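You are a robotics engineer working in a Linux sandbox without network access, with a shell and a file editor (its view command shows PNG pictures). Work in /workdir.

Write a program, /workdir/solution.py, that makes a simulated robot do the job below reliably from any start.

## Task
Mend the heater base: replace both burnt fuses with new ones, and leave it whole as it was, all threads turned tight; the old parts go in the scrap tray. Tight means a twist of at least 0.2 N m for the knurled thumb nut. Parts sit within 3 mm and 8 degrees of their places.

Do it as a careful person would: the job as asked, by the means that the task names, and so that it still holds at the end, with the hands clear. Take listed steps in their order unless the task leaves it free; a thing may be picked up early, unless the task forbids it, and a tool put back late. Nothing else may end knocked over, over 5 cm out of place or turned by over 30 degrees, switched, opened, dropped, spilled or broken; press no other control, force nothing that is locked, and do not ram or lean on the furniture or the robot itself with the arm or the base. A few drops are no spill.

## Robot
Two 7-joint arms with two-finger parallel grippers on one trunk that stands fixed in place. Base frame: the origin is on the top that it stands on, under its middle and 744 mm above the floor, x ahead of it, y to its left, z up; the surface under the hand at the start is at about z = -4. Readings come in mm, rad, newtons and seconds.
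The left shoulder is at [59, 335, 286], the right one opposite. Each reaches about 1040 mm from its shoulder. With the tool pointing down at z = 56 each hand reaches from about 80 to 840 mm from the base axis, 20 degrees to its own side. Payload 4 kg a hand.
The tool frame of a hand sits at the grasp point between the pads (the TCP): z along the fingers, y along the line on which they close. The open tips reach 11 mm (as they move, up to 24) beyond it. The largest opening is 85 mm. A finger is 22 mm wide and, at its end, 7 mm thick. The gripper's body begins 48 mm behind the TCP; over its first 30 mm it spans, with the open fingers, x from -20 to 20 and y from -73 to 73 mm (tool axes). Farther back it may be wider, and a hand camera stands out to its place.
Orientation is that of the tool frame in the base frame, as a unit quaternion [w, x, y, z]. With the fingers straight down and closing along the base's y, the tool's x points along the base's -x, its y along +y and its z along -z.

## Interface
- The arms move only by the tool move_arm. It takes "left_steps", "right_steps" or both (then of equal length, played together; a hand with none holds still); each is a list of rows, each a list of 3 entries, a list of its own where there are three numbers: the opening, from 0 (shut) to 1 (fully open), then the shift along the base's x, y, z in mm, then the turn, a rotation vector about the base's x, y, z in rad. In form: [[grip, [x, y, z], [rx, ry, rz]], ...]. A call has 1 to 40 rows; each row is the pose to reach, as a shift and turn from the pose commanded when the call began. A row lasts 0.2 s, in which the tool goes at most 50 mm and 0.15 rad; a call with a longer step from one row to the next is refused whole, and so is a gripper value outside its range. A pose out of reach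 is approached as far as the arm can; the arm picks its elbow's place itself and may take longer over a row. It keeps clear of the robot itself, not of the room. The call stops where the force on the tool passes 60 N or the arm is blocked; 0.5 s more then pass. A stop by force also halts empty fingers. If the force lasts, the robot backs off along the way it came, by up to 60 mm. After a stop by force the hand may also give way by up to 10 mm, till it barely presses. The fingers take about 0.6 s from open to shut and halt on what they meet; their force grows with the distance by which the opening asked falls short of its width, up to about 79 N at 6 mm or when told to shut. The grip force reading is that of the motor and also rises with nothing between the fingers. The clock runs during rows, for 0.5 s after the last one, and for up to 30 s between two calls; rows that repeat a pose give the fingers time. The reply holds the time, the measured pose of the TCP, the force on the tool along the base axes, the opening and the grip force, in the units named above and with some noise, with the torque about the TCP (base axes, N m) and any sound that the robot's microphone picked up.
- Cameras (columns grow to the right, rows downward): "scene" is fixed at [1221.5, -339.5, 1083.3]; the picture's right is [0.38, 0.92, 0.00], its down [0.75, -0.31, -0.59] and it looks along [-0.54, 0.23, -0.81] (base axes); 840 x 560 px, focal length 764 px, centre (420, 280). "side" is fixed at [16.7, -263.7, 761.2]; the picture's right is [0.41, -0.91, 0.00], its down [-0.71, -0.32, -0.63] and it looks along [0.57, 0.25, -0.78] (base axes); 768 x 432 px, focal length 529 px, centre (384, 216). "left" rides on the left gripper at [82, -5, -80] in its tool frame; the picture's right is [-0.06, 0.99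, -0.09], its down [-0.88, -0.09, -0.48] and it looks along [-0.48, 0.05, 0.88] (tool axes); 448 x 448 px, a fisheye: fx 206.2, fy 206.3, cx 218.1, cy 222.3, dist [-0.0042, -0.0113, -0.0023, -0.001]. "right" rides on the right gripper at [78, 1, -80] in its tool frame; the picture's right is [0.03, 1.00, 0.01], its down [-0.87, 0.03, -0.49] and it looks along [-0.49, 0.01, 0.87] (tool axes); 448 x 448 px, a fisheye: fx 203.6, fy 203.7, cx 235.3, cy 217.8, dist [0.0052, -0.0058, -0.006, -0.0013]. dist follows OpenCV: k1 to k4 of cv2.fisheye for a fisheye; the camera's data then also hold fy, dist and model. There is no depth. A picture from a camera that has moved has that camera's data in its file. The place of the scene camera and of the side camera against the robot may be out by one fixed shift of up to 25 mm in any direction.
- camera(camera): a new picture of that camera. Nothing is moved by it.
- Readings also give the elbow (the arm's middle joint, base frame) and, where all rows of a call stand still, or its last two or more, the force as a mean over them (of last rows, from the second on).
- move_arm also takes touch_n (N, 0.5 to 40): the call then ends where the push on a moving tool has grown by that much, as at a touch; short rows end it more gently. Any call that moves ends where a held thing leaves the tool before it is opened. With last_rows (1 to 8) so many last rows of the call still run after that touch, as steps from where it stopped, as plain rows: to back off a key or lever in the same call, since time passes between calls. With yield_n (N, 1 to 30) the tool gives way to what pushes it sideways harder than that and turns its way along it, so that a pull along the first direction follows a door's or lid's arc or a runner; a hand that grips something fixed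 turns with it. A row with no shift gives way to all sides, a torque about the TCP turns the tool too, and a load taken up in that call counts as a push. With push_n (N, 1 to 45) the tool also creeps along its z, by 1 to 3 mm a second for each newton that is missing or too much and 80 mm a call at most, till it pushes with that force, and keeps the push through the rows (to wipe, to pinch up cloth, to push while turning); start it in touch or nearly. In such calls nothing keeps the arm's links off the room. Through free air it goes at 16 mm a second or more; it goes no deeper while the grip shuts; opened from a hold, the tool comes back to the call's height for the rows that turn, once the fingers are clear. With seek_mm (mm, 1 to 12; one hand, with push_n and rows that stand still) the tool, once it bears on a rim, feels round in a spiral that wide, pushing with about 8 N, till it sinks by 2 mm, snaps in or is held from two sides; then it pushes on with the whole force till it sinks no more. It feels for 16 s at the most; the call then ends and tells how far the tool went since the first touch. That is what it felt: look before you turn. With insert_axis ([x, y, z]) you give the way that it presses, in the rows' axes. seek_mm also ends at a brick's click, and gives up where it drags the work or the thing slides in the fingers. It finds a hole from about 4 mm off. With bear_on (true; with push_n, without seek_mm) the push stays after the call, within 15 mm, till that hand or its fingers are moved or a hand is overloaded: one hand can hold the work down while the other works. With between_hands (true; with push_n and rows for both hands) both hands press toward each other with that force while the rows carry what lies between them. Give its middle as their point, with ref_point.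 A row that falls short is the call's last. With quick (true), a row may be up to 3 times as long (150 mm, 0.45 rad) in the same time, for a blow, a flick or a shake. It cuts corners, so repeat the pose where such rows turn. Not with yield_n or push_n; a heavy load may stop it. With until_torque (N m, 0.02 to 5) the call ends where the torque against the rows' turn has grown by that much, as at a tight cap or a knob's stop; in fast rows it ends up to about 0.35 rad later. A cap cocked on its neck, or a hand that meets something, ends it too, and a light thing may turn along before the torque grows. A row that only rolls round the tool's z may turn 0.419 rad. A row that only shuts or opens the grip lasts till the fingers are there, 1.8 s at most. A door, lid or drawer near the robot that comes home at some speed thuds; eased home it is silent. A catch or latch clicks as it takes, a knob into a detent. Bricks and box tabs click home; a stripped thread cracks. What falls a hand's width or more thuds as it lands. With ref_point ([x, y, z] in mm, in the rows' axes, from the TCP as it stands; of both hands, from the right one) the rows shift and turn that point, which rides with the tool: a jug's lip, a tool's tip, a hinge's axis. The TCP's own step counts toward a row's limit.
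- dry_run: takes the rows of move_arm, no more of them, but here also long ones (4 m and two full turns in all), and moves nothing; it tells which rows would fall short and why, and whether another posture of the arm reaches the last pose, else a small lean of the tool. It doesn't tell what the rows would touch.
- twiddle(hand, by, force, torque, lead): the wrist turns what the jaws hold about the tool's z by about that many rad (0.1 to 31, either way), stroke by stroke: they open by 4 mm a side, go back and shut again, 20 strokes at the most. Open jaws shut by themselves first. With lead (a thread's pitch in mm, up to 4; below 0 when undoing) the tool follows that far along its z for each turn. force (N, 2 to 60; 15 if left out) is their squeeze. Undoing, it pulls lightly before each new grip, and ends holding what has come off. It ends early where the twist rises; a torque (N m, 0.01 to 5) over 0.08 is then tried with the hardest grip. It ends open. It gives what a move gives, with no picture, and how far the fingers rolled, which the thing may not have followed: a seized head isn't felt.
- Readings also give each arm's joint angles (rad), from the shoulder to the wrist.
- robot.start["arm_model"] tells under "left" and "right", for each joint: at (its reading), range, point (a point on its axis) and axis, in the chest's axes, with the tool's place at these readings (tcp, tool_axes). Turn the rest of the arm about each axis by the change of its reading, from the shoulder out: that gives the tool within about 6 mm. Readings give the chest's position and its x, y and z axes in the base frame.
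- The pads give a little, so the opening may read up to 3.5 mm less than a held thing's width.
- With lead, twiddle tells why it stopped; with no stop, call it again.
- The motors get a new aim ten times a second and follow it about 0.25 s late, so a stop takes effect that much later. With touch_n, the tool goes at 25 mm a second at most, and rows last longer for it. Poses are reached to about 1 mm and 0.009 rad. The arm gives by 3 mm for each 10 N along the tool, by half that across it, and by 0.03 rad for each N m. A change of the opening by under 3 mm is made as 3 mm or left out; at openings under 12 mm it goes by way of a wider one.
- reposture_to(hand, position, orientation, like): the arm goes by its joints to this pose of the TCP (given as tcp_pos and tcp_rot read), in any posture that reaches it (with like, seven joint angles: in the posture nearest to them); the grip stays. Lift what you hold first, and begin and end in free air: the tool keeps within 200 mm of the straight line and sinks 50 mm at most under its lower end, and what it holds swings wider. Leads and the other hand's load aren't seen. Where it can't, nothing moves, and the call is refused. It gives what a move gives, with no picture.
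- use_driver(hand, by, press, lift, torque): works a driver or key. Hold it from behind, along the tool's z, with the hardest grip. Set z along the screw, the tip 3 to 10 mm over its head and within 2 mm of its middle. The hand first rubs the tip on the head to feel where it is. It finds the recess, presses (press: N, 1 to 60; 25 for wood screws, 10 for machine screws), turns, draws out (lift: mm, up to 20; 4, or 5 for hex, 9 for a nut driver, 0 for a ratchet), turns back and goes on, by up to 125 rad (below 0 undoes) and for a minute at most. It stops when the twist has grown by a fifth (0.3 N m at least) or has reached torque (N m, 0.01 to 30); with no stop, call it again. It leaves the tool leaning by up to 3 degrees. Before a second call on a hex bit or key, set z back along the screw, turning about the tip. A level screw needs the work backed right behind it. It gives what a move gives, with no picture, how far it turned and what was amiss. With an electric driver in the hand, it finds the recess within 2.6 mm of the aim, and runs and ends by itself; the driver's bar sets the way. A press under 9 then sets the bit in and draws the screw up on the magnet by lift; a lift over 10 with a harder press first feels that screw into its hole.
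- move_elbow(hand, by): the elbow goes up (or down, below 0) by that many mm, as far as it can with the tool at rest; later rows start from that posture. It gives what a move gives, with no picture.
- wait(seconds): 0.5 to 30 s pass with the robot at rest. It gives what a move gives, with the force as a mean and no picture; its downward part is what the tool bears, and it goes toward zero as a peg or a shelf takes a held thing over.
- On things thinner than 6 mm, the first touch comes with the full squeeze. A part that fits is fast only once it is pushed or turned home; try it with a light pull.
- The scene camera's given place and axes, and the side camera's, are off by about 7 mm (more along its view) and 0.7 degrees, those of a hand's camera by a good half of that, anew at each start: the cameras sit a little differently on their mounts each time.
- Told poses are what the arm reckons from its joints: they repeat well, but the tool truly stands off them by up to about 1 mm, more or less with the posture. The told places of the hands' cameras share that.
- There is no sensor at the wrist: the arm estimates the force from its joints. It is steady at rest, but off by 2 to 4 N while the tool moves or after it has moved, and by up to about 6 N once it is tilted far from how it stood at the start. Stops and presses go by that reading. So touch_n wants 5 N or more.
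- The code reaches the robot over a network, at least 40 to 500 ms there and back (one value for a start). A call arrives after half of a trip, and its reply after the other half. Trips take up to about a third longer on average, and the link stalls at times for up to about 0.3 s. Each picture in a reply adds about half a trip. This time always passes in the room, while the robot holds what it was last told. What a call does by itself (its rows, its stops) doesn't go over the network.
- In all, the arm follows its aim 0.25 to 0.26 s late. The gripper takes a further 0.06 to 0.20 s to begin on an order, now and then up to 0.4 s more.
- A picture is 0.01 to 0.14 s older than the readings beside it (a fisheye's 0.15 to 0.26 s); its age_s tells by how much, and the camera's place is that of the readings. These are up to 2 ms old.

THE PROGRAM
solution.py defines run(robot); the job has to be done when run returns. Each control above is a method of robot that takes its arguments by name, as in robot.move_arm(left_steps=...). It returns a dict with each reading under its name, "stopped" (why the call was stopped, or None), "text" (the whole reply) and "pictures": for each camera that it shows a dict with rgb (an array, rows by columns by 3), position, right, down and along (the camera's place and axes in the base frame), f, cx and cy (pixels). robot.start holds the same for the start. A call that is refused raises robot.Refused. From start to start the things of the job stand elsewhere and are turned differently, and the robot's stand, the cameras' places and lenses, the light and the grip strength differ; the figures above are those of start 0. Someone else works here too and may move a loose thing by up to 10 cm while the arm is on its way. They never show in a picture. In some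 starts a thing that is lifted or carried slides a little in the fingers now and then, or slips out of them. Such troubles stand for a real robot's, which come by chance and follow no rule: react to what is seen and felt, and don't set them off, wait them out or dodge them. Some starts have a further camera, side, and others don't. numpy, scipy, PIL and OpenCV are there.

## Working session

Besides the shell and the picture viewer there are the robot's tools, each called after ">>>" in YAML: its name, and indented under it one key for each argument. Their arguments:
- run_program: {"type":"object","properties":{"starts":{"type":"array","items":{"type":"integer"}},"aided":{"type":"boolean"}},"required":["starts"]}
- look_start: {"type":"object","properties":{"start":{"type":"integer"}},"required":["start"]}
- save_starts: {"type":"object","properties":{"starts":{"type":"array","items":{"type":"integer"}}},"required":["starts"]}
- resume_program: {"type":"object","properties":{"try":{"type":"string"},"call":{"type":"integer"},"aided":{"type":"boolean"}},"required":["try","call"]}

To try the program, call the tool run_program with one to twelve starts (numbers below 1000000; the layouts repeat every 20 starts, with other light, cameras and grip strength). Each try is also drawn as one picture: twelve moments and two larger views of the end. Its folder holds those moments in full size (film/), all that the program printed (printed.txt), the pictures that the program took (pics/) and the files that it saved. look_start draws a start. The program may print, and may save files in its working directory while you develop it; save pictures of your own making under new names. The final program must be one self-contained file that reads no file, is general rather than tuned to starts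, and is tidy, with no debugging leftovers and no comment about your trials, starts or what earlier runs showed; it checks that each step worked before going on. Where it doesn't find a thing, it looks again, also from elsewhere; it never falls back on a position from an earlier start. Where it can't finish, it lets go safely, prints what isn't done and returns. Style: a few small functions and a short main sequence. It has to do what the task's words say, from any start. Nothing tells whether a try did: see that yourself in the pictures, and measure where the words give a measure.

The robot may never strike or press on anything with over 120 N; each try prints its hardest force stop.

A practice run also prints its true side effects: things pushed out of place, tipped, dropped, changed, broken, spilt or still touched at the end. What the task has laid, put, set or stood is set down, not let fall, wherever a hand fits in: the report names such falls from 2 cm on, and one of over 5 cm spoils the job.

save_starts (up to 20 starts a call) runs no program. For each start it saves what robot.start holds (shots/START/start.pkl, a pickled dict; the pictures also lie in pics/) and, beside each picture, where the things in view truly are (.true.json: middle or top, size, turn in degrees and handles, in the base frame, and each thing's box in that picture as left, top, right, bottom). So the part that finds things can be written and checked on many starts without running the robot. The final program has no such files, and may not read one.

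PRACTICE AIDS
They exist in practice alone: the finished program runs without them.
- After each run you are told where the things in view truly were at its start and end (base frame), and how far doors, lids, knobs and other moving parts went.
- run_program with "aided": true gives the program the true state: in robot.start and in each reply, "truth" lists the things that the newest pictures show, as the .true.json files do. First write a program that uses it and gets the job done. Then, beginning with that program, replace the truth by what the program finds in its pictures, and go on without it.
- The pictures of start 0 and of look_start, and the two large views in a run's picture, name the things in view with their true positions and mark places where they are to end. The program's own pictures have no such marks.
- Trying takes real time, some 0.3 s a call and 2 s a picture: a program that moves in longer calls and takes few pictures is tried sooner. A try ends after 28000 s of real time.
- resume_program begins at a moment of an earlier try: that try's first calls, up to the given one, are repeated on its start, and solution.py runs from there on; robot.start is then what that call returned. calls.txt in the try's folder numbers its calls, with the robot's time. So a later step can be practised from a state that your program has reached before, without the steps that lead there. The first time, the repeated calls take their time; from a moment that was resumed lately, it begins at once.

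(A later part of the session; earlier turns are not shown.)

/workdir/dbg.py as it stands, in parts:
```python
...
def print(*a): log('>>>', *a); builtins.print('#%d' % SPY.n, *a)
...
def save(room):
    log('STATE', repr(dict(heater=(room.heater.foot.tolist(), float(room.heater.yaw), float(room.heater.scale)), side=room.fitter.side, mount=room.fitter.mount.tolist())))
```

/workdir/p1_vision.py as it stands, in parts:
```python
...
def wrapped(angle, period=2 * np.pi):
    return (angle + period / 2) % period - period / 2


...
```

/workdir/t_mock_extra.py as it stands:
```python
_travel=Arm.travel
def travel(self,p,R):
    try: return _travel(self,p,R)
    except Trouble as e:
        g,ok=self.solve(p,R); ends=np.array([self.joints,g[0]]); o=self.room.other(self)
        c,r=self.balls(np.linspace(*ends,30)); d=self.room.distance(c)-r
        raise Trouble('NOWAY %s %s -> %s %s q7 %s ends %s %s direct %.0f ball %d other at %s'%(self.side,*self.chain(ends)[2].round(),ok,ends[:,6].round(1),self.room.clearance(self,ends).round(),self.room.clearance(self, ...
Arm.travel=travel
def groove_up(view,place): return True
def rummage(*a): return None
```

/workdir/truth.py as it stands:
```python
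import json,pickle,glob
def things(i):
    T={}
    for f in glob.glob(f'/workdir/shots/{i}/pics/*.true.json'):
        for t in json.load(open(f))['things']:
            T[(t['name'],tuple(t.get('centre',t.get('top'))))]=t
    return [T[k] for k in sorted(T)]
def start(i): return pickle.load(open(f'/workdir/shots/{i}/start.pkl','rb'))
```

```bash
cd /workdir; head -12 t_map.py | cut -c1-200; timeout 500 python3 t_mock.py $(seq 0 19) 2>&1 | cut -c1-200 | tail -30
```

```text
exec(open('p1_vision.py').read()+open('p2_motion.py').read()+open('p3_job.py').read())
from truth import *
np.set_printoptions(suppress=True,precision=2,linewidth=200)
src=open('t_swing.py').read(); exec(src[src.index('class R'):src.index("if __name__")])
def log(*a): pass
if __name__=='__main__':
  tiles=[]
  for i in range(20):
    room,T=mock(i); k=0.28
    im=np.full((int(1050*k),int(1300*k),3),230,np.uint8); P=lambda p:np.int32(np.c_[(700-np.atleast_2d(p)[:,1])*k,(900-np.atleast_2d(p)[:,0])*k])
    box=lambda pl,a,b,c,d,col:cv2.fillPoly(im,[P(pl.points([[a,c,0],[b,c,0],[b,d,0],[a,d,0]]))],col)
    box(room.leaflet,-210,210,0,192,(170,170,170)); box(room.heater,-161,91,-96,96,(60,60,60)); box(room.tray,-55,55,-69,69,(0,0,220))
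0      r calls 243 carry 2143 worst   1@83 
1      l calls 231 carry 2261 worst   2@91 
2      l calls 259 carry 2943 worst   1@87 
3      r calls 246 carry 2129 worst   2@111 
4      r calls 228 carry 1765 worst   2@99 
5      r calls 279 carry 3509 worst   2@168 
6      r calls 241 carry 2343 worst   2@152 
7      l calls 231 carry 2017 worst   2@174 
8      l calls 267 carry 2417 worst  -1@89 
9      l calls 254 carry 2199 worst   2@119 
10     r calls 244 carry 2463 worst   1@81 
11     r calls 237 carry 2207 worst  -1@87 
12     r calls 234 carry 2182 worst   2@174 
13     l calls 224 carry 2096 worst   0@109 
14     r calls 256 carry 2586 worst   2@84 
15     r calls 277 carry 3941 worst   2@178 
16     l calls 255 carry 2115 worst   2@84 
17     r calls 220 carry 1959 worst  -2@66 
18     l calls 244 carry 2139 worst   2@119 
19     l calls 172 carry 2904 worst   2@169 #172 new fuse: NOWAY left [223. 574.  77.] -> [ 328. -180.   77.] [ True] q7 [-1.9 -0.9] ends [57. 48.] [ 57. -32.] direct -110 ball 12 other at [ 319. -282
```

```bash
cd /workdir && sed -n 30,120p t_mock.py | cut -c1-420; timeout 500 python3 t_mock.py 19 19:1 2>&1 | cut -c1-900 | tail -30
```

```text
        if c<s.worst: s.worst=c; s.worst_at=s.n
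    def reposture_to(s,hand,position,orientation,like):
        q,ok=s.arm(hand).solve(np.array(position),Rotation.from_quat(np.roll(orientation,-1)).as_matrix(),np.array(like))
        path=np.linspace(s.q[hand],q[0],12)
        if s.n>6: s.check(hand,path)
        if s.held[hand]: s.length+=np.linalg.norm(np.diff(s.arm(hand).chain(path)[2],axis=0),axis=1).sum()
        s.q[hand]=q[0]; s.L.append('#%d %s to %s pitch %.2f q7 %.1f'%(s.n,hand[0],np.round(position),s.pose(hand)[1][2,0],q[0][6])); return s.reply()
    def move_arm(s,left_steps=None,right_steps=None,touch_n=None,until_torque=None):
        k='left' if left_steps else 'right'; g,d,w=(left_steps or right_steps)[-1]; p,R=s.pose(k); p=p+d; R=turn(w)@R; stop=None; g*=85
        if touch_n:
            low=(p+R@s.held[k][1]) if s.held[k] else p+23.8*R[:,2]; H=s.room.heater
            floor=H.points([0,0,{'t':59,'c':41}.get(s.held[k][0][0][0],32)])[2] if s.held[k] and np.linalg.norm((low-H.foot)[:2])<40 else -4
            if not s.held[k] and g<23 and np.linalg.norm((low-H.foot)[:2])<40: floor=max(t[1].foot[2]+{'t':9,'c':12}.get(t[0][0],18)*H.scale for t in s.things)
            if low[2]<floor: p=p+(floor-low[2])*UP; stop='asked'
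        if until_torque and until_torque<1: stop='asked'
        q,ok=s.arm(k).solve(p,R,s.q[k]); s.q[k]=np.clip(q[0],[-9,-2.2,-9,0,-9,-2.08,-3],[9,2.2,9,2.55,9,2.08,3])
        if np.linalg.norm((p-s.room.heater.foot)[:2])>40 and not stop: s.check(k,q)
        if s.held[k] and g>s.held[k][3]: s.L.append('   put %s %s'%(s.held[k][0][0],s.held[k][0][1].foot.round())); s.held[k]=None
        elif not s.held[k] and g<s.open[k]:
            tip=p+23.8*R[:,2]; t=min(s.things,key=lambda t:np.linalg.norm(t[1].foot+8*UP-tip))
            if np.linalg.norm(t[1].foot+8*UP-tip)<14:
                w=t[1].scale*{'t':26.4,'c':24.8}.get(t[0][0],18 if abs(np.sin(heading(R)-t[1].yaw))>.7 else 24)
                if g<w: s.held[k]=(t,(t[1].foot-p)@R,t[1].yaw-heading(R),w)
        s.open[k]=g; return s.reply(stop)
    def camera(s,camera):
        pic=dict(s.start['pictures'][camera])
        if camera in HANDS:
            R0=Rotation.from_quat(np.roll(s.start[camera+'_tcp_rot'],-1)).as_matrix(); p,R=s.pose(camera); M=R@R0.T
            pic['position']=p+M@(np.array(pic['position'])-s.start[camera+'_tcp_pos'])
            for a in ('right','down','along'): pic[a]=M@pic[a]
            pic['rgb']=np.zeros((16,16,3))
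        return dict(pictures={camera:pic})
def jig(p,k): return Place(p.foot*[1,1,0]+k*np.r_[M.rng.normal(0,1,2),0],p.yaw+k*M.rng.normal(0,.004),p.scale)
def search(views,pattern,facing=None):
    r=M.room; return (jig(r.heater,1) if pattern is HEATER else jig(r.tray,2) if pattern is TRAY else jig(r.leaflet,8)),.8
def refine(views,pattern,place): return (place if pattern is HEATER else jig(M.room.leaflet,6)),1
def calibrate(views,heater): return replace(M.room.heater),np.zeros(6)
def align(view,solids,place,reaches):
    if solids is HEATER_BODY: return replace(M.room.heater),.6-.02*abs(place.foot[2]+4)
    t=min(M.things,key=lambda t:np.linalg.norm(t[1].foot-place.foot))[1]
    return Place(np.r_[t.foot[:2],place.foot[2]],place.yaw+wrapped(t.yaw-place.yaw,np.pi),t.scale,place.cloud),.8*(t.distance(place)<15)
def sightings(room,view,part):
    return [replace(t[1],cloud=grid(np.linspace(-.5,.5,8)*part.size[0],np.linspace(-.5,.5,20)*part.size[1],0)@turn(t[1].yaw*UP).T) for t in M.things if t[0]==part.name and t[1].foot[2]<5 and view.project(t[1].foot).min()>0 and t[1].distance(M.room.tray)>50]
def truth(*a): return ''
def print(*a): M.L.append('>>> '+' '.join(map(str,a))); M.out.append('#%d '%M.n+a[0])
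if os.path.exists('t_mock_extra.py'): exec(open('t_mock_extra.py').read())
def one(arg):
    global M
    i,seed=(list(map(int,arg.split(':')))+[0])[:2]; M=Mock(i,seed); M.out=[]
    try: run(M)
    except Exception as e:
        import traceback; M.L.append(traceback.format_exc()); M.out.append('CRASH '+repr(e))
    open('tmp/mock_%s.txt'%arg,'w').write('\n'.join(M.L))
    side=[l.split()[1] for l in M.L if l[0]=='#'][-1]
    return '%-6s %s calls %d carry %4.0f worst %3.0f@%d %s'%(arg,side,M.n,M.length,M.worst,M.worst_at,' | '.join(M.out[:1]+M.out[1:][-1:]))
if __name__=='__main__':
    import multiprocessing as mp, builtins
    with mp.Pool(os.cpu_count()) as P:
        for o in P.imap(one,sys.argv[1:]): builtins.print(o,flush=True)
19     l calls 172 carry 2904 worst   2@169 #172 new fuse: NOWAY left [223. 574.  77.] -> [ 328. -180.   77.] [ True] q7 [-1.9 -0.9] ends [57. 48.] [ 57. -32.] direct -110 ball 12 other at [ 319. -282.  350.] | #172 stopped, as the new fuse could not be moved; not done:
19:1   r calls 271 carry 4222 worst   2@163 
```

```bash
cd /workdir && cat t_mock_extra.py | cut -c1-600; tail -60 tmp/mock_19.txt | cut -c1-160 | head -48; python3 - <<'EOF'
from truth import *
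for t in things(19): print(t['name'], t.get('centre', t.get('top')), t.get('yaw'), t.get('size'))
EOF
```

```text
_travel=Arm.travel
def travel(self,p,R):
    try: return _travel(self,p,R)
    except Trouble as e:
        g,ok=self.solve(p,R); ends=np.array([self.joints,g[0]]); o=self.room.other(self)
        c,r=self.balls(np.linspace(*ends,30)); d=self.room.distance(c)-r
        raise Trouble('NOWAY %s %s -> %s %s q7 %s ends %s %s direct %.0f ball %d other at %s'%(self.side,*self.chain(ends)[2].round(),ok,ends[:,6].round(1),self.room.clearance(self,ends).round(),self.room.clearance(self,ends,[o.joints]).round(),d.min(),d.min(0).argmin(),o.position.round()))
Arm.travel=travel
def groove_up(view,place): return True
def rummage(*a): return None
#80 r to [231. 251. 130.] pitch -0.00 q7 1.7
#81 r to [209. 132. 136.] pitch 0.00 q7 1.3
#82 r to [170. -15. 130.] pitch -0.00 q7 0.9
#83 r to [170. -15.  87.] pitch 0.00 q7 0.9
#84 r to [172. -18.  87.] pitch 0.00 q7 0.9
   put burnt fuse [172. -18.  -4.]
#91 r to [172. -18. 130.] pitch 0.00 q7 0.9
#92 r to [229. 130. 137.] pitch 0.00 q7 1.3
#93 r to [277. 245. 130.] pitch -0.00 q7 1.8
#94 r to [277. 245. 115.] pitch 0.00 q7 1.8
#101 r to [277. 245. 130.] pitch -0.00 q7 1.8
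#102 r to [265. 115. 137.] pitch 0.00 q7 1.4
#103 r to [218. -40. 130.] pitch -0.00 q7 1.0
#104 r to [218. -40.  87.] pitch 0.00 q7 1.0
#105 r to [217. -37.  87.] pitch -0.00 q7 1.0
   put burnt fuse [217. -37.  -4.]
#111 r to [217. -37. 130.] pitch 0.00 q7 1.0
#112 r to [254. 121. 131.] pitch 0.15 q7 0.8
#113 r to [270. 270. 131.] pitch 0.32 q7 0.7
#114 r to [264. 403. 130.] pitch 0.48 q7 0.5
#115 r to [264. 403. 116.] pitch 0.48 q7 0.5
#116 r to [266. 430.  79.] pitch 0.34 q7 0.7
#123 r to [305. 309. 115.] pitch 0.22 q7 1.0
#124 r to [308. 156. 140.] pitch 0.09 q7 1.3
#125 r to [270. -13. 150.] pitch 0.00 q7 1.5
#126 r to [303. -98. 107.] pitch 0.22 q7 2.0
#127 r to [ 330. -188.   79.] pitch 0.34 q7 2.4
   put new fuse [ 328. -180.   -4.]
#133 r to [ 328. -220.  116.] pitch -0.00 q7 1.2
#135 r to [ 328. -180.   83.] pitch -0.00 q7 1.3
#142 r to [ 328. -180.  260.] pitch 0.00 q7 1.3
#143 r to [362. -38. 280.] pitch 0.00 q7 1.5
#144 r to [330. 116. 280.] pitch 0.00 q7 1.6
#145 r to [231. 251. 260.] pitch 0.00 q7 1.7
#146 r to [231. 251. 115.] pitch 0.00 q7 1.7
   put new fuse [231. 251.  27.]
#154 r to [231. 251. 114.] pitch 0.00 q7 1.7
#159 r to [330. 144. 217.] pitch 0.00 q7 1.7
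#160 r to [380.  13. 294.] pitch 0.00 q7 1.7
#161 r to [ 378. -119.  350.] pitch 0.00 q7 1.7
#162 r to [ 319. -282.  350.] pitch 0.00 q7 1.7
#163 l to [359. 530. 217.] pitch -0.00 q7 -1.6
#164 l to [243. 539. 116.] pitch 0.00 q7 -1.2
#165 l to [223. 574.  77.] pitch -0.00 q7 -1.9
>>> new fuse: NOWAY left [223. 574.  77.] -> [ 328. -180.   77.] [ True] q7 [-1.9 -0.9] ends [57. 48.] [ 57. -32.] direct -110 ball 12 other at [ 319. -282.  35
>>> new fuse: NOWAY left [223. 574.  77.] -> [ 328. -180.   77.] [ True] q7 [-1.9 -0.9] ends [57. 48.] [ 57. -32.] direct -110 ball 12 other at [ 319. -282.  35
>>> new fuse: NOWAY left [223. 574.  77.] -> [ 328. -180.   77.] [ True] q7 [-1.9 -0.9] ends [57. 48.] [ 57. -32.] direct -110 ball 12 other at [ 319. -282.  35
>>> new fuse: NOWAY left [223. 574.  77.] -> [ 328. -180.   77.] [ True] q7 [-1.9 -0.9] ends [57. 48.] [ 57. -32.] direct -110 ball 12 other at [ 319. -282.  35
clamp bar [254.0, 248.0, 44.0] -98.0 [24.0, 74.0, 12.0]
coffee maker heater base [259.0, 282.0, 38.0] -98.0 [216.0, 157.0, 56.0]
knurled thumb nut [254.0, 248.0, 57.0] -98.0 [26.0, 25.0, 15.0]
leaflet [478.0, 228.0, 123.0] -110.0 [395.0, 181.0, 250.0]
new fuse [223.0, 574.0, 7.0] 78.0 [18.0, 24.0, 18.0]
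new fuse [264.0, 438.0, 7.0] 16.0 [18.0, 24.0, 18.0]
scrap tray [194.0, -27.0, 3.0] -114.0 [92.0, 124.0]
scrap tray [194.0, -27.0, 14.0] -114.0 [106.0, 138.0, 31.0]
```

```bash
cd /workdir && sed -i "s/raise Trouble('NOWAY/raise NoWay('NOWAY/" t_mock_extra.py && time timeout 550 python3 t_mock.py 19 19:2 19:3 19:4 19:5 19:6 19:7 19:8 15:2 15:3 5:2 5:3 2>&1 | cut -c1-300 | tail -30; tail -32 tmp/mock_19.txt | head -16 | cut -c1-160
```

```text
19     r calls 282 carry 4993 worst   2@181 
19:2   r calls 267 carry 4077 worst   2@108 
19:3   r calls 290 carry 4440 worst   2@193 
19:4   r calls 277 carry 5009 worst   2@133 
19:5   r calls 272 carry 4455 worst   2@164 
19:6   r calls 283 carry 4855 worst   2@168 
19:7   r calls 269 carry 4348 worst   2@117 
19:8   r calls 289 carry 5279 worst   2@190 
15:2   r calls 276 carry 4008 worst  -2@121 
15:3   r calls 285 carry 4006 worst   2@171 
5:2    r calls 282 carry 3623 worst   2@124 
5:3    r calls 260 carry 2789 worst   2@89 
#186 l to [332. 470. 321.] pitch 0.00 q7 -0.8
#187 l to [178. 567. 350.] pitch 0.00 q7 -0.8
#188 r to [ 319. -282.  350.] pitch 0.00 q7 1.7
#189 r to [ 362. -239.  267.] pitch 0.00 q7 1.5
#190 r to [ 376. -196.  180.] pitch -0.00 q7 1.2
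#191 r to [ 376. -196.  116.] pitch -0.00 q7 1.2
#193 r to [ 376. -156.   83.] pitch 0.00 q7 -0.7
#200 r to [334. -78. 115.] pitch -0.00 q7 -0.9
#201 r to [270. -14. 150.] pitch 0.00 q7 -1.0
#202 r to [292. 123. 141.] pitch -0.00 q7 -1.2
#203 r to [277. 245. 115.] pitch 0.00 q7 -1.3
   put new fuse [277. 245.  27.]
#211 r to [277. 245. 114.] pitch -0.00 q7 -1.3
#216 r to [277. 245. 260.] pitch -0.00 q7 -1.3
#217 r to [333.  87. 277.] pitch -0.00 q7 -1.1
#218 r to [312. -84. 260.] pitch 0.00 q7 -0.8
real	1m39.781s
user	2m29.138s
sys	0m0.843s
```

```bash
cd /workdir && python3 mkfinal.py && grep -c "" solution.py && grep -n "log(\|truth\|open(" solution.py; ls runs | tail -3; mkdir -p old027 && cp p1_vision.py p2_motion.py p3_job.py solution.py old027/
```

```text
unused in point {'tool'}
unused run
long [] lines 1295
1295
95:        logs = np.log(self.rgb + 8)
026_start111
026_start112
026_start119
```

>>> run_program:
  starts: [120,121,122,123,124,125,126,127,128,129,130,131]

```text
start 120: the program ran to its end; ended at 929 s after 444 calls; force stops 0; side effects: none; picture: runs/027_start120/film.png
truly, at the start (base frame, mm): clamp bar middle [567.0, 16.0, 41.0], turned 0.0 degrees; new fuse middle [234.0, -56.0, 4.0], turned 105.0 degrees; new fuse middle [418.0, 138.0, 4.0], turned 160.0 degrees; knurled thumb nut middle [567.0, 16.0, 55.0], turned -109.0 degrees; scrap tray top [807.0, -125.0, -1.0], turned 21.0 degrees; leaflet middle [557.0, 295.0, 135.0], turned 4.0 degrees; coffee maker heater base middle [533.0, 16.0, 34.0], turned 0.0 degrees
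truly, at the end (base frame, mm): clamp bar middle [568.0, 16.0, 41.0], turned -1.0 degrees; new fuse middle [567.0, -7.0, 35.0], turned 179.0 degrees; new fuse middle [567.0, 39.0, 35.0], turned 180.0 degrees; knurled thumb nut middle [567.0, 16.0, 54.0], turned 79.0 degrees; burnt fuse middle [815.0, -148.0, 8.0], turned -90.0 degrees; burnt fuse middle [800.0, -102.0, 8.0], turned -60.0 degrees; scrap tray top [807.0, -125.0, -1.0], turned 21.0 degrees; coffee maker heater base middle [533.0, 16.0, 34.0], turned -1.0 degrees; leaflet middle [557.0, 295.0, 135.0], turned 4.0 degrees; scrap tray middle [807.0, -125.0, 10.0], turned 21.0 degrees

start 121: the program ran to its end; ended at 903 s after 426 calls; force stops 0; side effects: none; picture: runs/027_start121/film.png
truly, at the start (base frame, mm): clamp bar middle [222.0, 23.0, 46.0], turned -146.0 degrees; new fuse middle [298.0, -94.0, 5.0], turned -115.0 degrees; new fuse middle [508.0, 202.0, 5.0], turned -31.0 degrees; knurled thumb nut middle [222.0, 23.0, 61.0], turned 128.0 degrees; burnt fuse middle [208.0, 45.0, 39.0], turned -146.0 degrees; burnt fuse middle [236.0, 2.0, 39.0], turned -146.0 degrees; scrap tray top [117.0, -183.0, 0.0], turned -149.0 degrees; leaflet middle [425.0, -210.0, 122.0], turned -150.0 degrees; coffee maker heater base middle [253.0, 44.0, 39.0], turned -146.0 degrees; scrap tray middle [117.0, -183.0, 11.0], turned -149.0 degrees
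truly, at the end (base frame, mm): clamp bar middle [222.0, 23.0, 46.0], turned -146.0 degrees; new fuse middle [207.0, 45.0, 39.0], turned -146.0 degrees; new fuse middle [236.0, 2.0, 39.0], turned -146.0 degrees; knurled thumb nut middle [222.0, 23.0, 60.0], turned -22.0 degrees; burnt fuse middle [135.0, -203.0, 9.0], turned -90.0 degrees; burnt fuse middle [104.0, -163.0, 9.0], turned -89.0 degrees; scrap tray top [117.0, -183.0, 0.0], turned -149.0 degrees; coffee maker heater base middle [253.0, 44.0, 39.0], turned -146.0 degrees; leaflet middle [425.0, -210.0, 122.0], turned -150.0 degrees; scrap tray middle [117.0, -183.0, 11.0], turned -149.0 degrees

start 122: the program ran to its end; ended at 885 s after 473 calls; force stops 0; side effects: none; picture: runs/027_start122/film.png
truly, at the start (base frame, mm): clamp bar middle [217.0, -52.0, 48.0], turned -122.0 degrees; new fuse middle [264.0, 202.0, 9.0], turned -169.0 degrees; new fuse middle [171.0, 112.0, 9.0], turned 123.0 degrees; knurled thumb nut middle [217.0, -52.0, 62.0], turned -122.0 degrees; burnt fuse middle [196.0, -39.0, 42.0], turned -122.0 degrees; burnt fuse middle [238.0, -65.0, 42.0], turned -122.0 degrees; scrap tray top [135.0, -236.0, 3.0], turned -126.0 degrees; leaflet middle [444.0, -205.0, 136.0], turned -129.0 degrees; coffee maker heater base middle [237.0, -21.0, 41.0], turned -122.0 degrees
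truly, at the end (base frame, mm): clamp bar middle [217.0, -52.0, 48.0], turned -123.0 degrees; new fuse middle [196.0, -39.0, 41.0], turned -123.0 degrees; new fuse middle [238.0, -65.0, 42.0], turned 57.0 degrees; knurled thumb nut middle [217.0, -52.0, 62.0], turned 180.0 degrees; burnt fuse middle [126.0, -224.0, 13.0], turned -90.0 degrees; burnt fuse middle [166.0, -256.0, 13.0], turned -90.0 degrees; scrap tray top [135.0, -236.0, 3.0], turned -126.0 degrees; coffee maker heater base middle [237.0, -21.0, 41.0], turned -123.0 degrees; scrap tray middle [135.0, -236.0, 14.0], turned -126.0 degrees; leaflet middle [444.0, -205.0, 136.0], turned -129.0 degrees

start 123: the program ran to its end; ended at 1415 s after 776 calls; force stops 0; side effects: none; picture: runs/027_start123/film.png
truly, at the start (base frame, mm): clamp bar middle [428.0, 23.0, 46.0], turned -174.0 degrees; new fuse middle [508.0, 146.0, 8.0], turned -86.0 degrees; new fuse middle [620.0, -56.0, 8.0], turned -34.0 degrees; knurled thumb nut middle [428.0, 23.0, 60.0], turned -40.0 degrees; scrap tray top [156.0, 77.0, 4.0], turned 179.0 degrees; leaflet middle [495.0, -209.0, 135.0], turned -176.0 degrees; coffee maker heater base middle [462.0, 27.0, 39.0], turned -174.0 degrees; scrap tray middle [156.0, 77.0, 15.0], turned 179.0 degrees
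truly, at the end (base frame, mm): clamp bar middle [429.0, 24.0, 46.0], turned 5.0 degrees; new fuse middle [431.0, 0.0, 40.0], turned 6.0 degrees; new fuse middle [426.0, 47.0, 40.0], turned 6.0 degrees; knurled thumb nut middle [428.0, 23.0, 59.0], turned -58.0 degrees; burnt fuse middle [160.0, 100.0, 12.0], turned -150.0 degrees; burnt fuse middle [156.0, 59.0, 12.0], turned -150.0 degrees; scrap tray top [156.0, 77.0, 4.0], turned 179.0 degrees; coffee maker heater base middle [462.0, 27.0, 39.0], turned -174.0 degrees; leaflet middle [495.0, -209.0, 135.0], turned -176.0 degrees; scrap tray middle [156.0, 77.0, 15.0], turned 179.0 degrees
clamp bar: it slipped out of the fingers
clamp bar: the fingers missed it
clamp bar: the fingers missed it
clamp bar: the fingers missed it
clamp bar: the fingers missed it

start 124: the program ran to its end; ended at 921 s after 430 calls; force stops 0; side effects: none; picture: runs/027_start124/film.png
truly, at the start (base frame, mm): clamp bar middle [290.0, 80.0, 38.0], turned -139.0 degrees; new fuse middle [526.0, 295.0, 2.0], turned 7.0 degrees; new fuse middle [494.0, 106.0, 2.0], turned -4.0 degrees; knurled thumb nut middle [290.0, 80.0, 51.0], turned 46.0 degrees; burnt fuse middle [275.0, 98.0, 33.0], turned -139.0 degrees; scrap tray top [146.0, -54.0, -2.0], turned -132.0 degrees; leaflet middle [517.0, -80.0, 135.0], turned -141.0 degrees; coffee maker heater base middle [315.0, 102.0, 32.0], turned -139.0 degrees; scrap tray middle [146.0, -54.0, 9.0], turned -132.0 degrees
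truly, at the end (base frame, mm): clamp bar middle [289.0, 81.0, 38.0], turned -141.0 degrees; new fuse middle [304.0, 63.0, 33.0], turned 39.0 degrees; new fuse middle [274.0, 98.0, 32.0], turned 40.0 degrees; knurled thumb nut middle [289.0, 80.0, 51.0], turned -142.0 degrees; burnt fuse middle [137.0, -33.0, 6.0], turned 120.0 degrees; burnt fuse middle [168.0, -71.0, 6.0], turned -90.0 degrees; scrap tray top [146.0, -54.0, -2.0], turned -132.0 degrees; coffee maker heater base middle [315.0, 102.0, 32.0], turned -140.0 degrees; scrap tray middle [146.0, -54.0, 9.0], turned -132.0 degrees; leaflet middle [517.0, -80.0, 135.0], turned -141.0 degrees

start 125: the program ran to its end; ended at 939 s after 486 calls; force stops 0; side effects: none; picture: runs/027_start125/film.png
truly, at the start (base frame, mm): clamp bar middle [336.0, 182.0, 49.0], turned -136.0 degrees; new fuse middle [355.0, 399.0, 8.0], turned 42.0 degrees; new fuse middle [524.0, 420.0, 8.0], turned -61.0 degrees; knurled thumb nut middle [336.0, 183.0, 63.0], turned -136.0 degrees; burnt fuse middle [318.0, 201.0, 42.0], turned -136.0 degrees; scrap tray top [139.0, 127.0, 2.0], turned -117.0 degrees; leaflet middle [476.0, 27.0, 122.0], turned -141.0 degrees; coffee maker heater base middle [363.0, 209.0, 42.0], turned -136.0 degrees; scrap tray middle [139.0, 127.0, 13.0], turned -117.0 degrees
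truly, at the end (base frame, mm): clamp bar middle [335.0, 183.0, 49.0], turned -136.0 degrees; new fuse middle [317.0, 201.0, 42.0], turned 44.0 degrees; new fuse middle [353.0, 164.0, 42.0], turned -136.0 degrees; knurled thumb nut middle [335.0, 183.0, 63.0], turned -5.0 degrees; burnt fuse middle [115.0, 139.0, 12.0], turned -150.0 degrees; burnt fuse middle [154.0, 119.0, 12.0], turned -150.0 degrees; scrap tray top [139.0, 127.0, 2.0], turned -117.0 degrees; coffee maker heater base middle [363.0, 209.0, 42.0], turned -136.0 degrees; leaflet middle [476.0, 27.0, 122.0], turned -141.0 degrees; scrap tray middle [139.0, 127.0, 13.0], turned -117.0 degrees

start 126: the program ran to its end; ended at 867 s after 428 calls; force stops 0; side effects: none; picture: runs/027_start126/film.png
truly, at the start (base frame, mm): clamp bar middle [348.0, 89.0, 44.0], turned -144.0 degrees; new fuse middle [638.0, 25.0, 8.0], turned 123.0 degrees; new fuse middle [565.0, 120.0, 8.0], turned 33.0 degrees; knurled thumb nut middle [348.0, 89.0, 59.0], turned 86.0 degrees; burnt fuse middle [334.0, 107.0, 39.0], turned -144.0 degrees; scrap tray top [226.0, -47.0, 3.0], turned -110.0 degrees; leaflet middle [461.0, -182.0, 125.0], turned -134.0 degrees; coffee maker heater base middle [375.0, 108.0, 38.0], turned -144.0 degrees; scrap tray middle [226.0, -47.0, 14.0], turned -110.0 degrees
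truly, at the end (base frame, mm): clamp bar middle [347.0, 88.0, 44.0], turned -144.0 degrees; new fuse middle [334.0, 107.0, 39.0], turned -144.0 degrees; new fuse middle [361.0, 70.0, 39.0], turned 36.0 degrees; knurled thumb nut middle [347.0, 89.0, 57.0], turned -97.0 degrees; burnt fuse middle [250.0, -51.0, 12.0], turned 180.0 degrees; burnt fuse middle [212.0, -35.0, 12.0], turned -150.0 degrees; scrap tray top [226.0, -47.0, 3.0], turned -110.0 degrees; coffee maker heater base middle [375.0, 108.0, 38.0], turned -144.0 degrees; scrap tray middle [226.0, -47.0, 14.0], turned -110.0 degrees; leaflet middle [461.0, -182.0, 125.0], turned -134.0 degrees

start 127: the program ran to its end; ended at 938 s after 431 calls; force stops 0; side effects: none; picture: runs/027_start127/film.png
truly, at the start (base frame, mm): clamp bar middle [417.0, 41.0, 42.0], turned -167.0 degrees; new fuse middle [604.0, 158.0, 4.0], turned 100.0 degrees; new fuse middle [452.0, -70.0, 4.0], turned -173.0 degrees; knurled thumb nut middle [417.0, 41.0, 58.0], turned 122.0 degrees; burnt fuse middle [412.0, 65.0, 36.0], turned -167.0 degrees; scrap tray top [173.0, -61.0, -1.0], turned -163.0 degrees; leaflet middle [460.0, -217.0, 134.0], turned -164.0 degrees; coffee maker heater base middle [452.0, 49.0, 36.0], turned -167.0 degrees; scrap tray middle [173.0, -61.0, 10.0], turned -163.0 degrees
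truly, at the end (base frame, mm): clamp bar middle [417.0, 41.0, 42.0], turned -168.0 degrees; new fuse middle [422.0, 18.0, 36.0], turned 12.0 degrees; new fuse middle [412.0, 65.0, 36.0], turned -168.0 degrees; knurled thumb nut middle [417.0, 42.0, 56.0], turned 102.0 degrees; burnt fuse middle [183.0, -92.0, 8.0], turned -180.0 degrees; burnt fuse middle [167.0, -41.0, 8.0], turned -180.0 degrees; scrap tray top [173.0, -61.0, -1.0], turned -163.0 degrees; coffee maker heater base middle [452.0, 49.0, 36.0], turned -168.0 degrees; leaflet middle [460.0, -217.0, 134.0], turned -164.0 degrees; scrap tray middle [173.0, -61.0, 10.0], turned -163.0 degrees

start 128: the program ran to its end; ended at 933 s after 465 calls; force stops 0; side effects: none; picture: runs/027_start128/film.png
truly, at the start (base frame, mm): clamp bar middle [206.0, 4.0, 45.0], turned -133.0 degrees; new fuse middle [192.0, 293.0, 6.0], turned 170.0 degrees; new fuse middle [259.0, 236.0, 6.0], turned 50.0 degrees; knurled thumb nut middle [206.0, 4.0, 58.0], turned -133.0 degrees; burnt fuse middle [189.0, 21.0, 39.0], turned -133.0 degrees; burnt fuse middle [224.0, -13.0, 39.0], turned -133.0 degrees; scrap tray top [90.0, -108.0, 1.0], turned -133.0 degrees; leaflet middle [363.0, -182.0, 124.0], turned -149.0 degrees; coffee maker heater base middle [231.0, 30.0, 38.0], turned -133.0 degrees; scrap tray middle [90.0, -108.0, 12.0], turned -133.0 degrees
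truly, at the end (base frame, mm): clamp bar middle [206.0, 3.0, 45.0], turned -134.0 degrees; new fuse middle [189.0, 20.0, 38.0], turned 46.0 degrees; knurled thumb nut middle [206.0, 4.0, 58.0], turned -46.0 degrees; burnt fuse middle [79.0, -91.0, 10.0], turned -90.0 degrees; burnt fuse middle [117.0, -123.0, 10.0], turned -90.0 degrees; scrap tray top [90.0, -108.0, 1.0], turned -133.0 degrees; coffee maker heater base middle [230.0, 29.0, 38.0], turned -134.0 degrees; scrap tray middle [90.0, -108.0, 12.0], turned -133.0 degrees; leaflet middle [363.0, -182.0, 124.0], turned -149.0 degrees

start 129: the program ran to its end; ended at 954 s after 465 calls; force stops 0; side effects: none; picture: runs/027_start129/film.png
truly, at the start (base frame, mm): clamp bar middle [349.0, -6.0, 35.0], turned -93.0 degrees; new fuse middle [589.0, 226.0, -1.0], turned -90.0 degrees; new fuse middle [435.0, 168.0, -1.0], turned -117.0 degrees; knurled thumb nut middle [349.0, -6.0, 48.0], turned -93.0 degrees; burnt fuse middle [372.0, -7.0, 30.0], turned -93.0 degrees; scrap tray top [238.0, -252.0, -6.0], turned -129.0 degrees; leaflet middle [645.0, -24.0, 115.0], turned -87.0 degrees; coffee maker heater base middle [351.0, 28.0, 29.0], turned -93.0 degrees; scrap tray middle [238.0, -252.0, 4.0], turned -129.0 degrees
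truly, at the end (base frame, mm): clamp bar middle [349.0, -7.0, 35.0], turned -93.0 degrees; new fuse middle [372.0, -8.0, 30.0], turned -94.0 degrees; new fuse middle [326.0, -5.0, 29.0], turned -94.0 degrees; knurled thumb nut middle [349.0, -6.0, 48.0], turned -44.0 degrees; burnt fuse middle [260.0, -272.0, 3.0], turned -120.0 degrees; burnt fuse middle [222.0, -241.0, 3.0], turned -150.0 degrees; scrap tray top [238.0, -252.0, -6.0], turned -129.0 degrees; coffee maker heater base middle [351.0, 27.0, 29.0], turned -94.0 degrees; leaflet middle [645.0, -24.0, 115.0], turned -87.0 degrees; scrap tray middle [238.0, -252.0, 4.0], turned -129.0 degrees

start 130: the program ran to its end; ended at 850 s after 444 calls; force stops 0; side effects: none; picture: runs/027_start130/film.png
truly, at the start (base frame, mm): clamp bar middle [332.0, 84.0, 37.0], turned -132.0 degrees; new fuse middle [295.0, -27.0, 1.0], turned -104.0 degrees; new fuse middle [602.0, 280.0, 1.0], turned 148.0 degrees; knurled thumb nut middle [332.0, 84.0, 50.0], turned -132.0 degrees; scrap tray top [151.0, -99.0, -4.0], turned -103.0 degrees; leaflet middle [609.0, -1.0, 118.0], turned -128.0 degrees; coffee maker heater base middle [354.0, 109.0, 31.0], turned -132.0 degrees; scrap tray middle [151.0, -99.0, 7.0], turned -103.0 degrees
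truly, at the end (base frame, mm): clamp bar middle [331.0, 84.0, 37.0], turned -132.0 degrees; new fuse middle [348.0, 68.0, 32.0], turned -132.0 degrees; new fuse middle [314.0, 99.0, 31.0], turned -132.0 degrees; knurled thumb nut middle [332.0, 84.0, 50.0], turned 139.0 degrees; burnt fuse middle [173.0, -95.0, 5.0], turned -150.0 degrees; burnt fuse middle [134.0, -88.0, 5.0], turned 120.0 degrees; scrap tray top [151.0, -99.0, -4.0], turned -103.0 degrees; coffee maker heater base middle [354.0, 109.0, 31.0], turned -132.0 degrees; leaflet middle [609.0, -1.0, 118.0], turned -128.0 degrees; scrap tray middle [151.0, -99.0, 7.0], turned -103.0 degrees

start 131: the program ran to its end; ended at 945 s after 410 calls; force stops 0; side effects: none; picture: runs/027_start131/film.png
truly, at the start (base frame, mm): clamp bar middle [232.0, 56.0, 49.0], turned -122.0 degrees; new fuse middle [393.0, 223.0, 9.0], turned -70.0 degrees; new fuse middle [387.0, 61.0, 9.0], turned -74.0 degrees; knurled thumb nut middle [232.0, 56.0, 65.0], turned -164.0 degrees; burnt fuse middle [210.0, 70.0, 43.0], turned -122.0 degrees; scrap tray top [95.0, -122.0, 4.0], turned -157.0 degrees; leaflet middle [495.0, -42.0, 140.0], turned -123.0 degrees; coffee maker heater base middle [251.0, 88.0, 42.0], turned -122.0 degrees; scrap tray middle [95.0, -122.0, 15.0], turned -157.0 degrees
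truly, at the end (base frame, mm): clamp bar middle [230.0, 56.0, 49.0], turned -123.0 degrees; new fuse middle [210.0, 70.0, 42.0], turned -122.0 degrees; new fuse middle [252.0, 43.0, 43.0], turned -122.0 degrees; knurled thumb nut middle [231.0, 56.0, 63.0], turned -14.0 degrees; burnt fuse middle [107.0, -145.0, 13.0], turned 150.0 degrees; burnt fuse middle [85.0, -98.0, 13.0], turned 90.0 degrees; scrap tray top [95.0, -122.0, 4.0], turned -157.0 degrees; coffee maker heater base middle [251.0, 87.0, 42.0], turned -122.0 degrees; leaflet middle [495.0, -42.0, 140.0], turned -123.0 degrees; scrap tray middle [95.0, -122.0, 15.0], turned -157.0 degrees
```

```bash
cd /workdir; ls runs/027_start128 runs/027_start128/film; ls runs/027_start128/pics | tail -12; cat runs/027_start1*/printed.txt
```

```text
runs/027_start128:
calls.txt
film
film.png
pics
printed.txt
solution.py

runs/027_start128/film:
00_0s.png
01_44s.png
02_78s.png
03_114s.png
04_170s.png
05_244s.png
06_343s.png
07_437s.png
08_589s.png
09_690s.png
10_813s.png
11_933s.png
364_left.json
364_left.png
367_left.json
367_left.png
378_left.json
378_left.png
394_left.json
394_left.png
397_left.json
397_left.png
406_left.json
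406_left.png
clamp bar: it slipped out of the fingers
clamp bar: the fingers missed it
clamp bar: the fingers missed it
clamp bar: the fingers missed it
clamp bar: the fingers missed it
```

View /workdir/runs/027_start128/film.png

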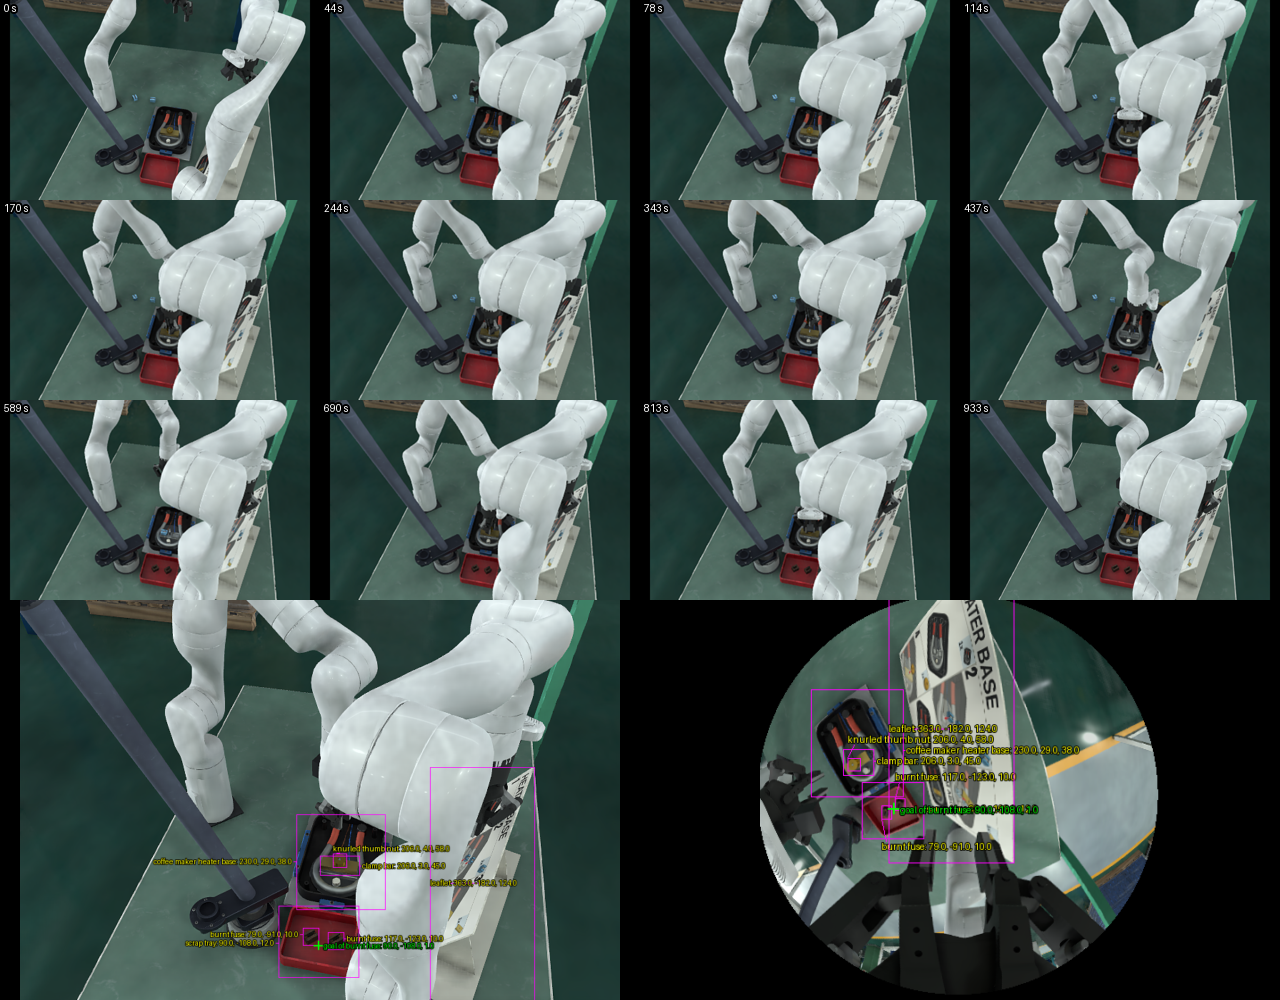

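View /workdir/runs/027_start123/film.png

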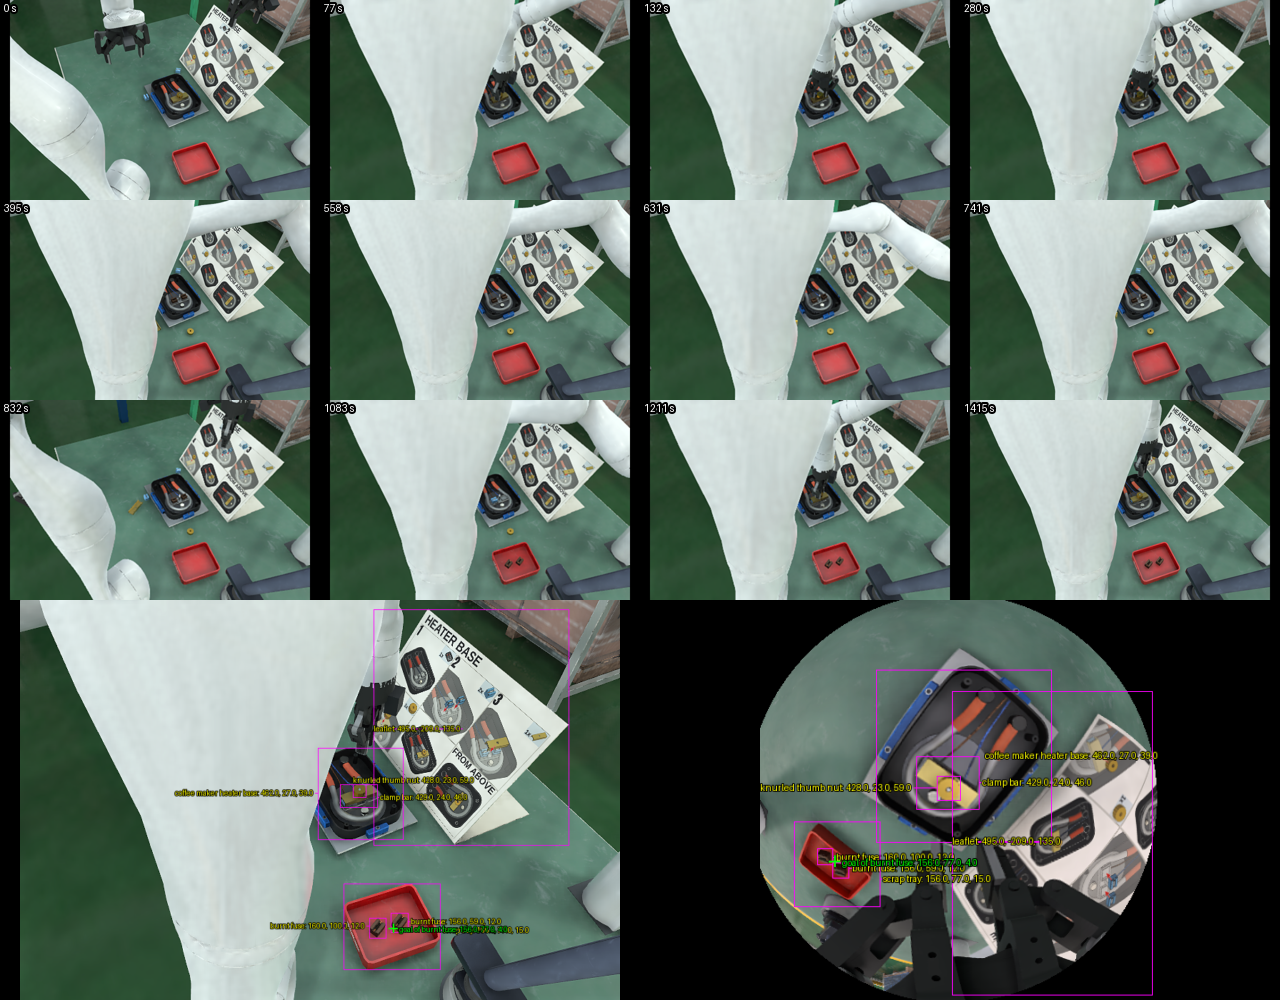

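```bash
cd /workdir && python3 - <<'EOF'
from PIL import Image
d='runs/027_start128/'
ims=[Image.open(d+'pics/%s_left.png'%n).convert('RGB') for n in (364,367)]
f=Image.open(d+'film/08_589s.png').convert('RGB'); w,h=f.size
ims.append(f.crop((int(w*.40),int(h*.48),int(w*.66),int(h*.87))).resize((448,448)))
s=Image.new('RGB',(448*3,448))
for i,m in enumerate(ims): s.paste(m,(448*i,0))
s.save('tmp/chk128.png')
EOF
tail -25 runs/027_start128/calls.txt | cut -c1-220
```

```text
441 894.7 s move_arm
442 896.0 s move_arm
443 900.7 s move_arm
444 902.8 s move_arm
445 906.7 s move_arm
446 908.1 s move_arm
447 909.3 s move_arm
448 910.5 s move_arm
449 911.4 s move_arm
450 912.3 s move_arm
451 913.2 s move_arm
452 914.6 s move_arm
453 915.5 s move_arm
454 916.4 s move_arm
455 917.2 s move_arm
456 918.1 s move_arm
457 919.6 s move_arm
458 921.1 s move_arm
459 922.5 s move_arm
460 925.0 s reposture_to
461 926.9 s move_arm
462 927.9 s move_arm
463 929.8 s move_arm
464 931.3 s move_arm
465 932.8 s move_arm
```

View /workdir/tmp/chk128.png

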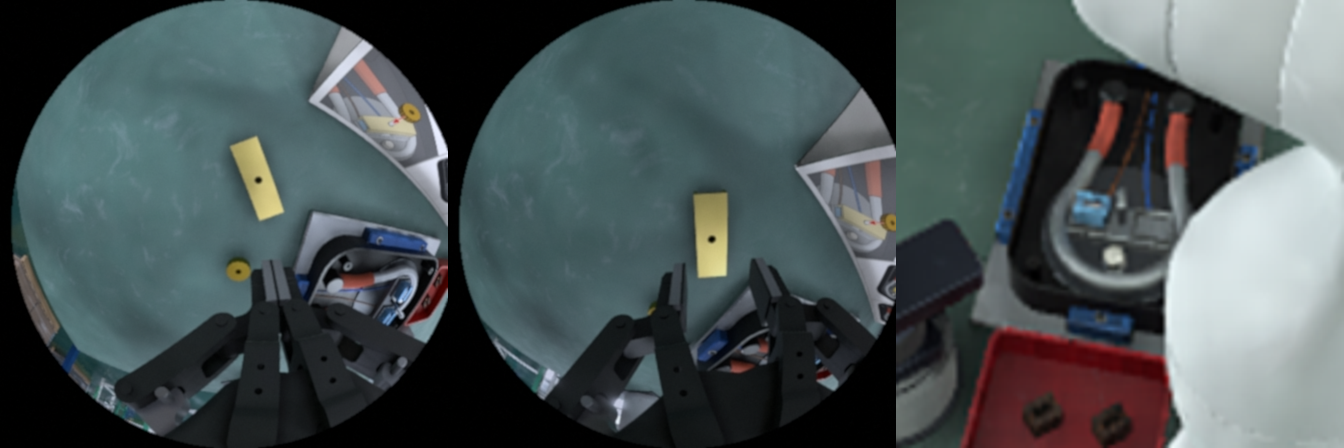

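```bash
cd /workdir && python3 - <<'EOF'
from PIL import Image
d='runs/027_start128/'
a=Image.open(d+'pics/364_left.png').convert('RGB').crop((300,210,448,358)).resize((448,448),Image.BICUBIC)
b=Image.open(d+'pics/378_left.png').convert('RGB')
s=Image.new('RGB',(448*2,448)); s.paste(a,(0,0)); s.paste(b,(448,0)); s.save('tmp/chk128b.png')
EOF
python3 - <<'EOF'
import re
p='/workdir/t_mock.py'; s=open(p).read()
if 'FLIPPED' not in s:
    s=s.replace("    side=[l.split()[1]","    if abs(wrapped(M.things[1][1].yaw-M.room.heater.yaw))>1: M.out.append('FLIPPED')\n    side=[l.split()[1]")
    open(p,'w').write(s)
EOF
timeout 560 python3 t_mock.py $(seq 0 19) $(for i in $(seq 0 19); do echo $i:3; done) 2>&1 | cut -c1-100 | awk 'NF>8'
```

```text
(no output)
```

View /workdir/tmp/chk128b.png

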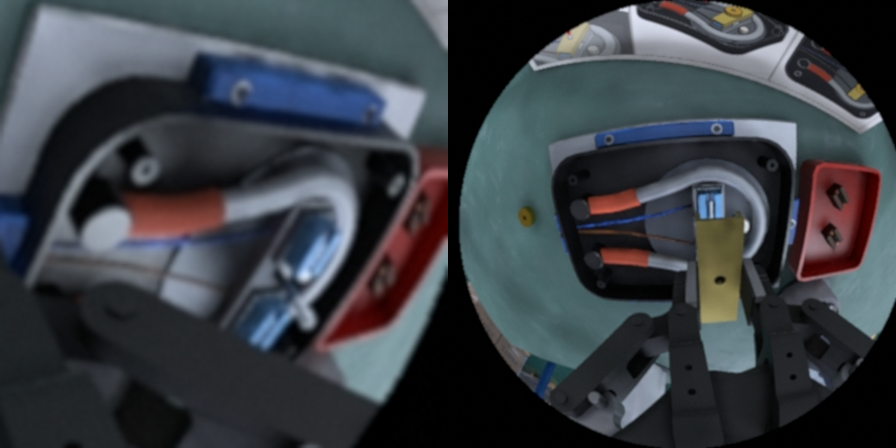

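```bash
cd /workdir && find tmp -name 'mock_*.txt' -mmin -12 | wc -l; cmp solution.py old027/solution.py && echo same
```

```text
40
same
```

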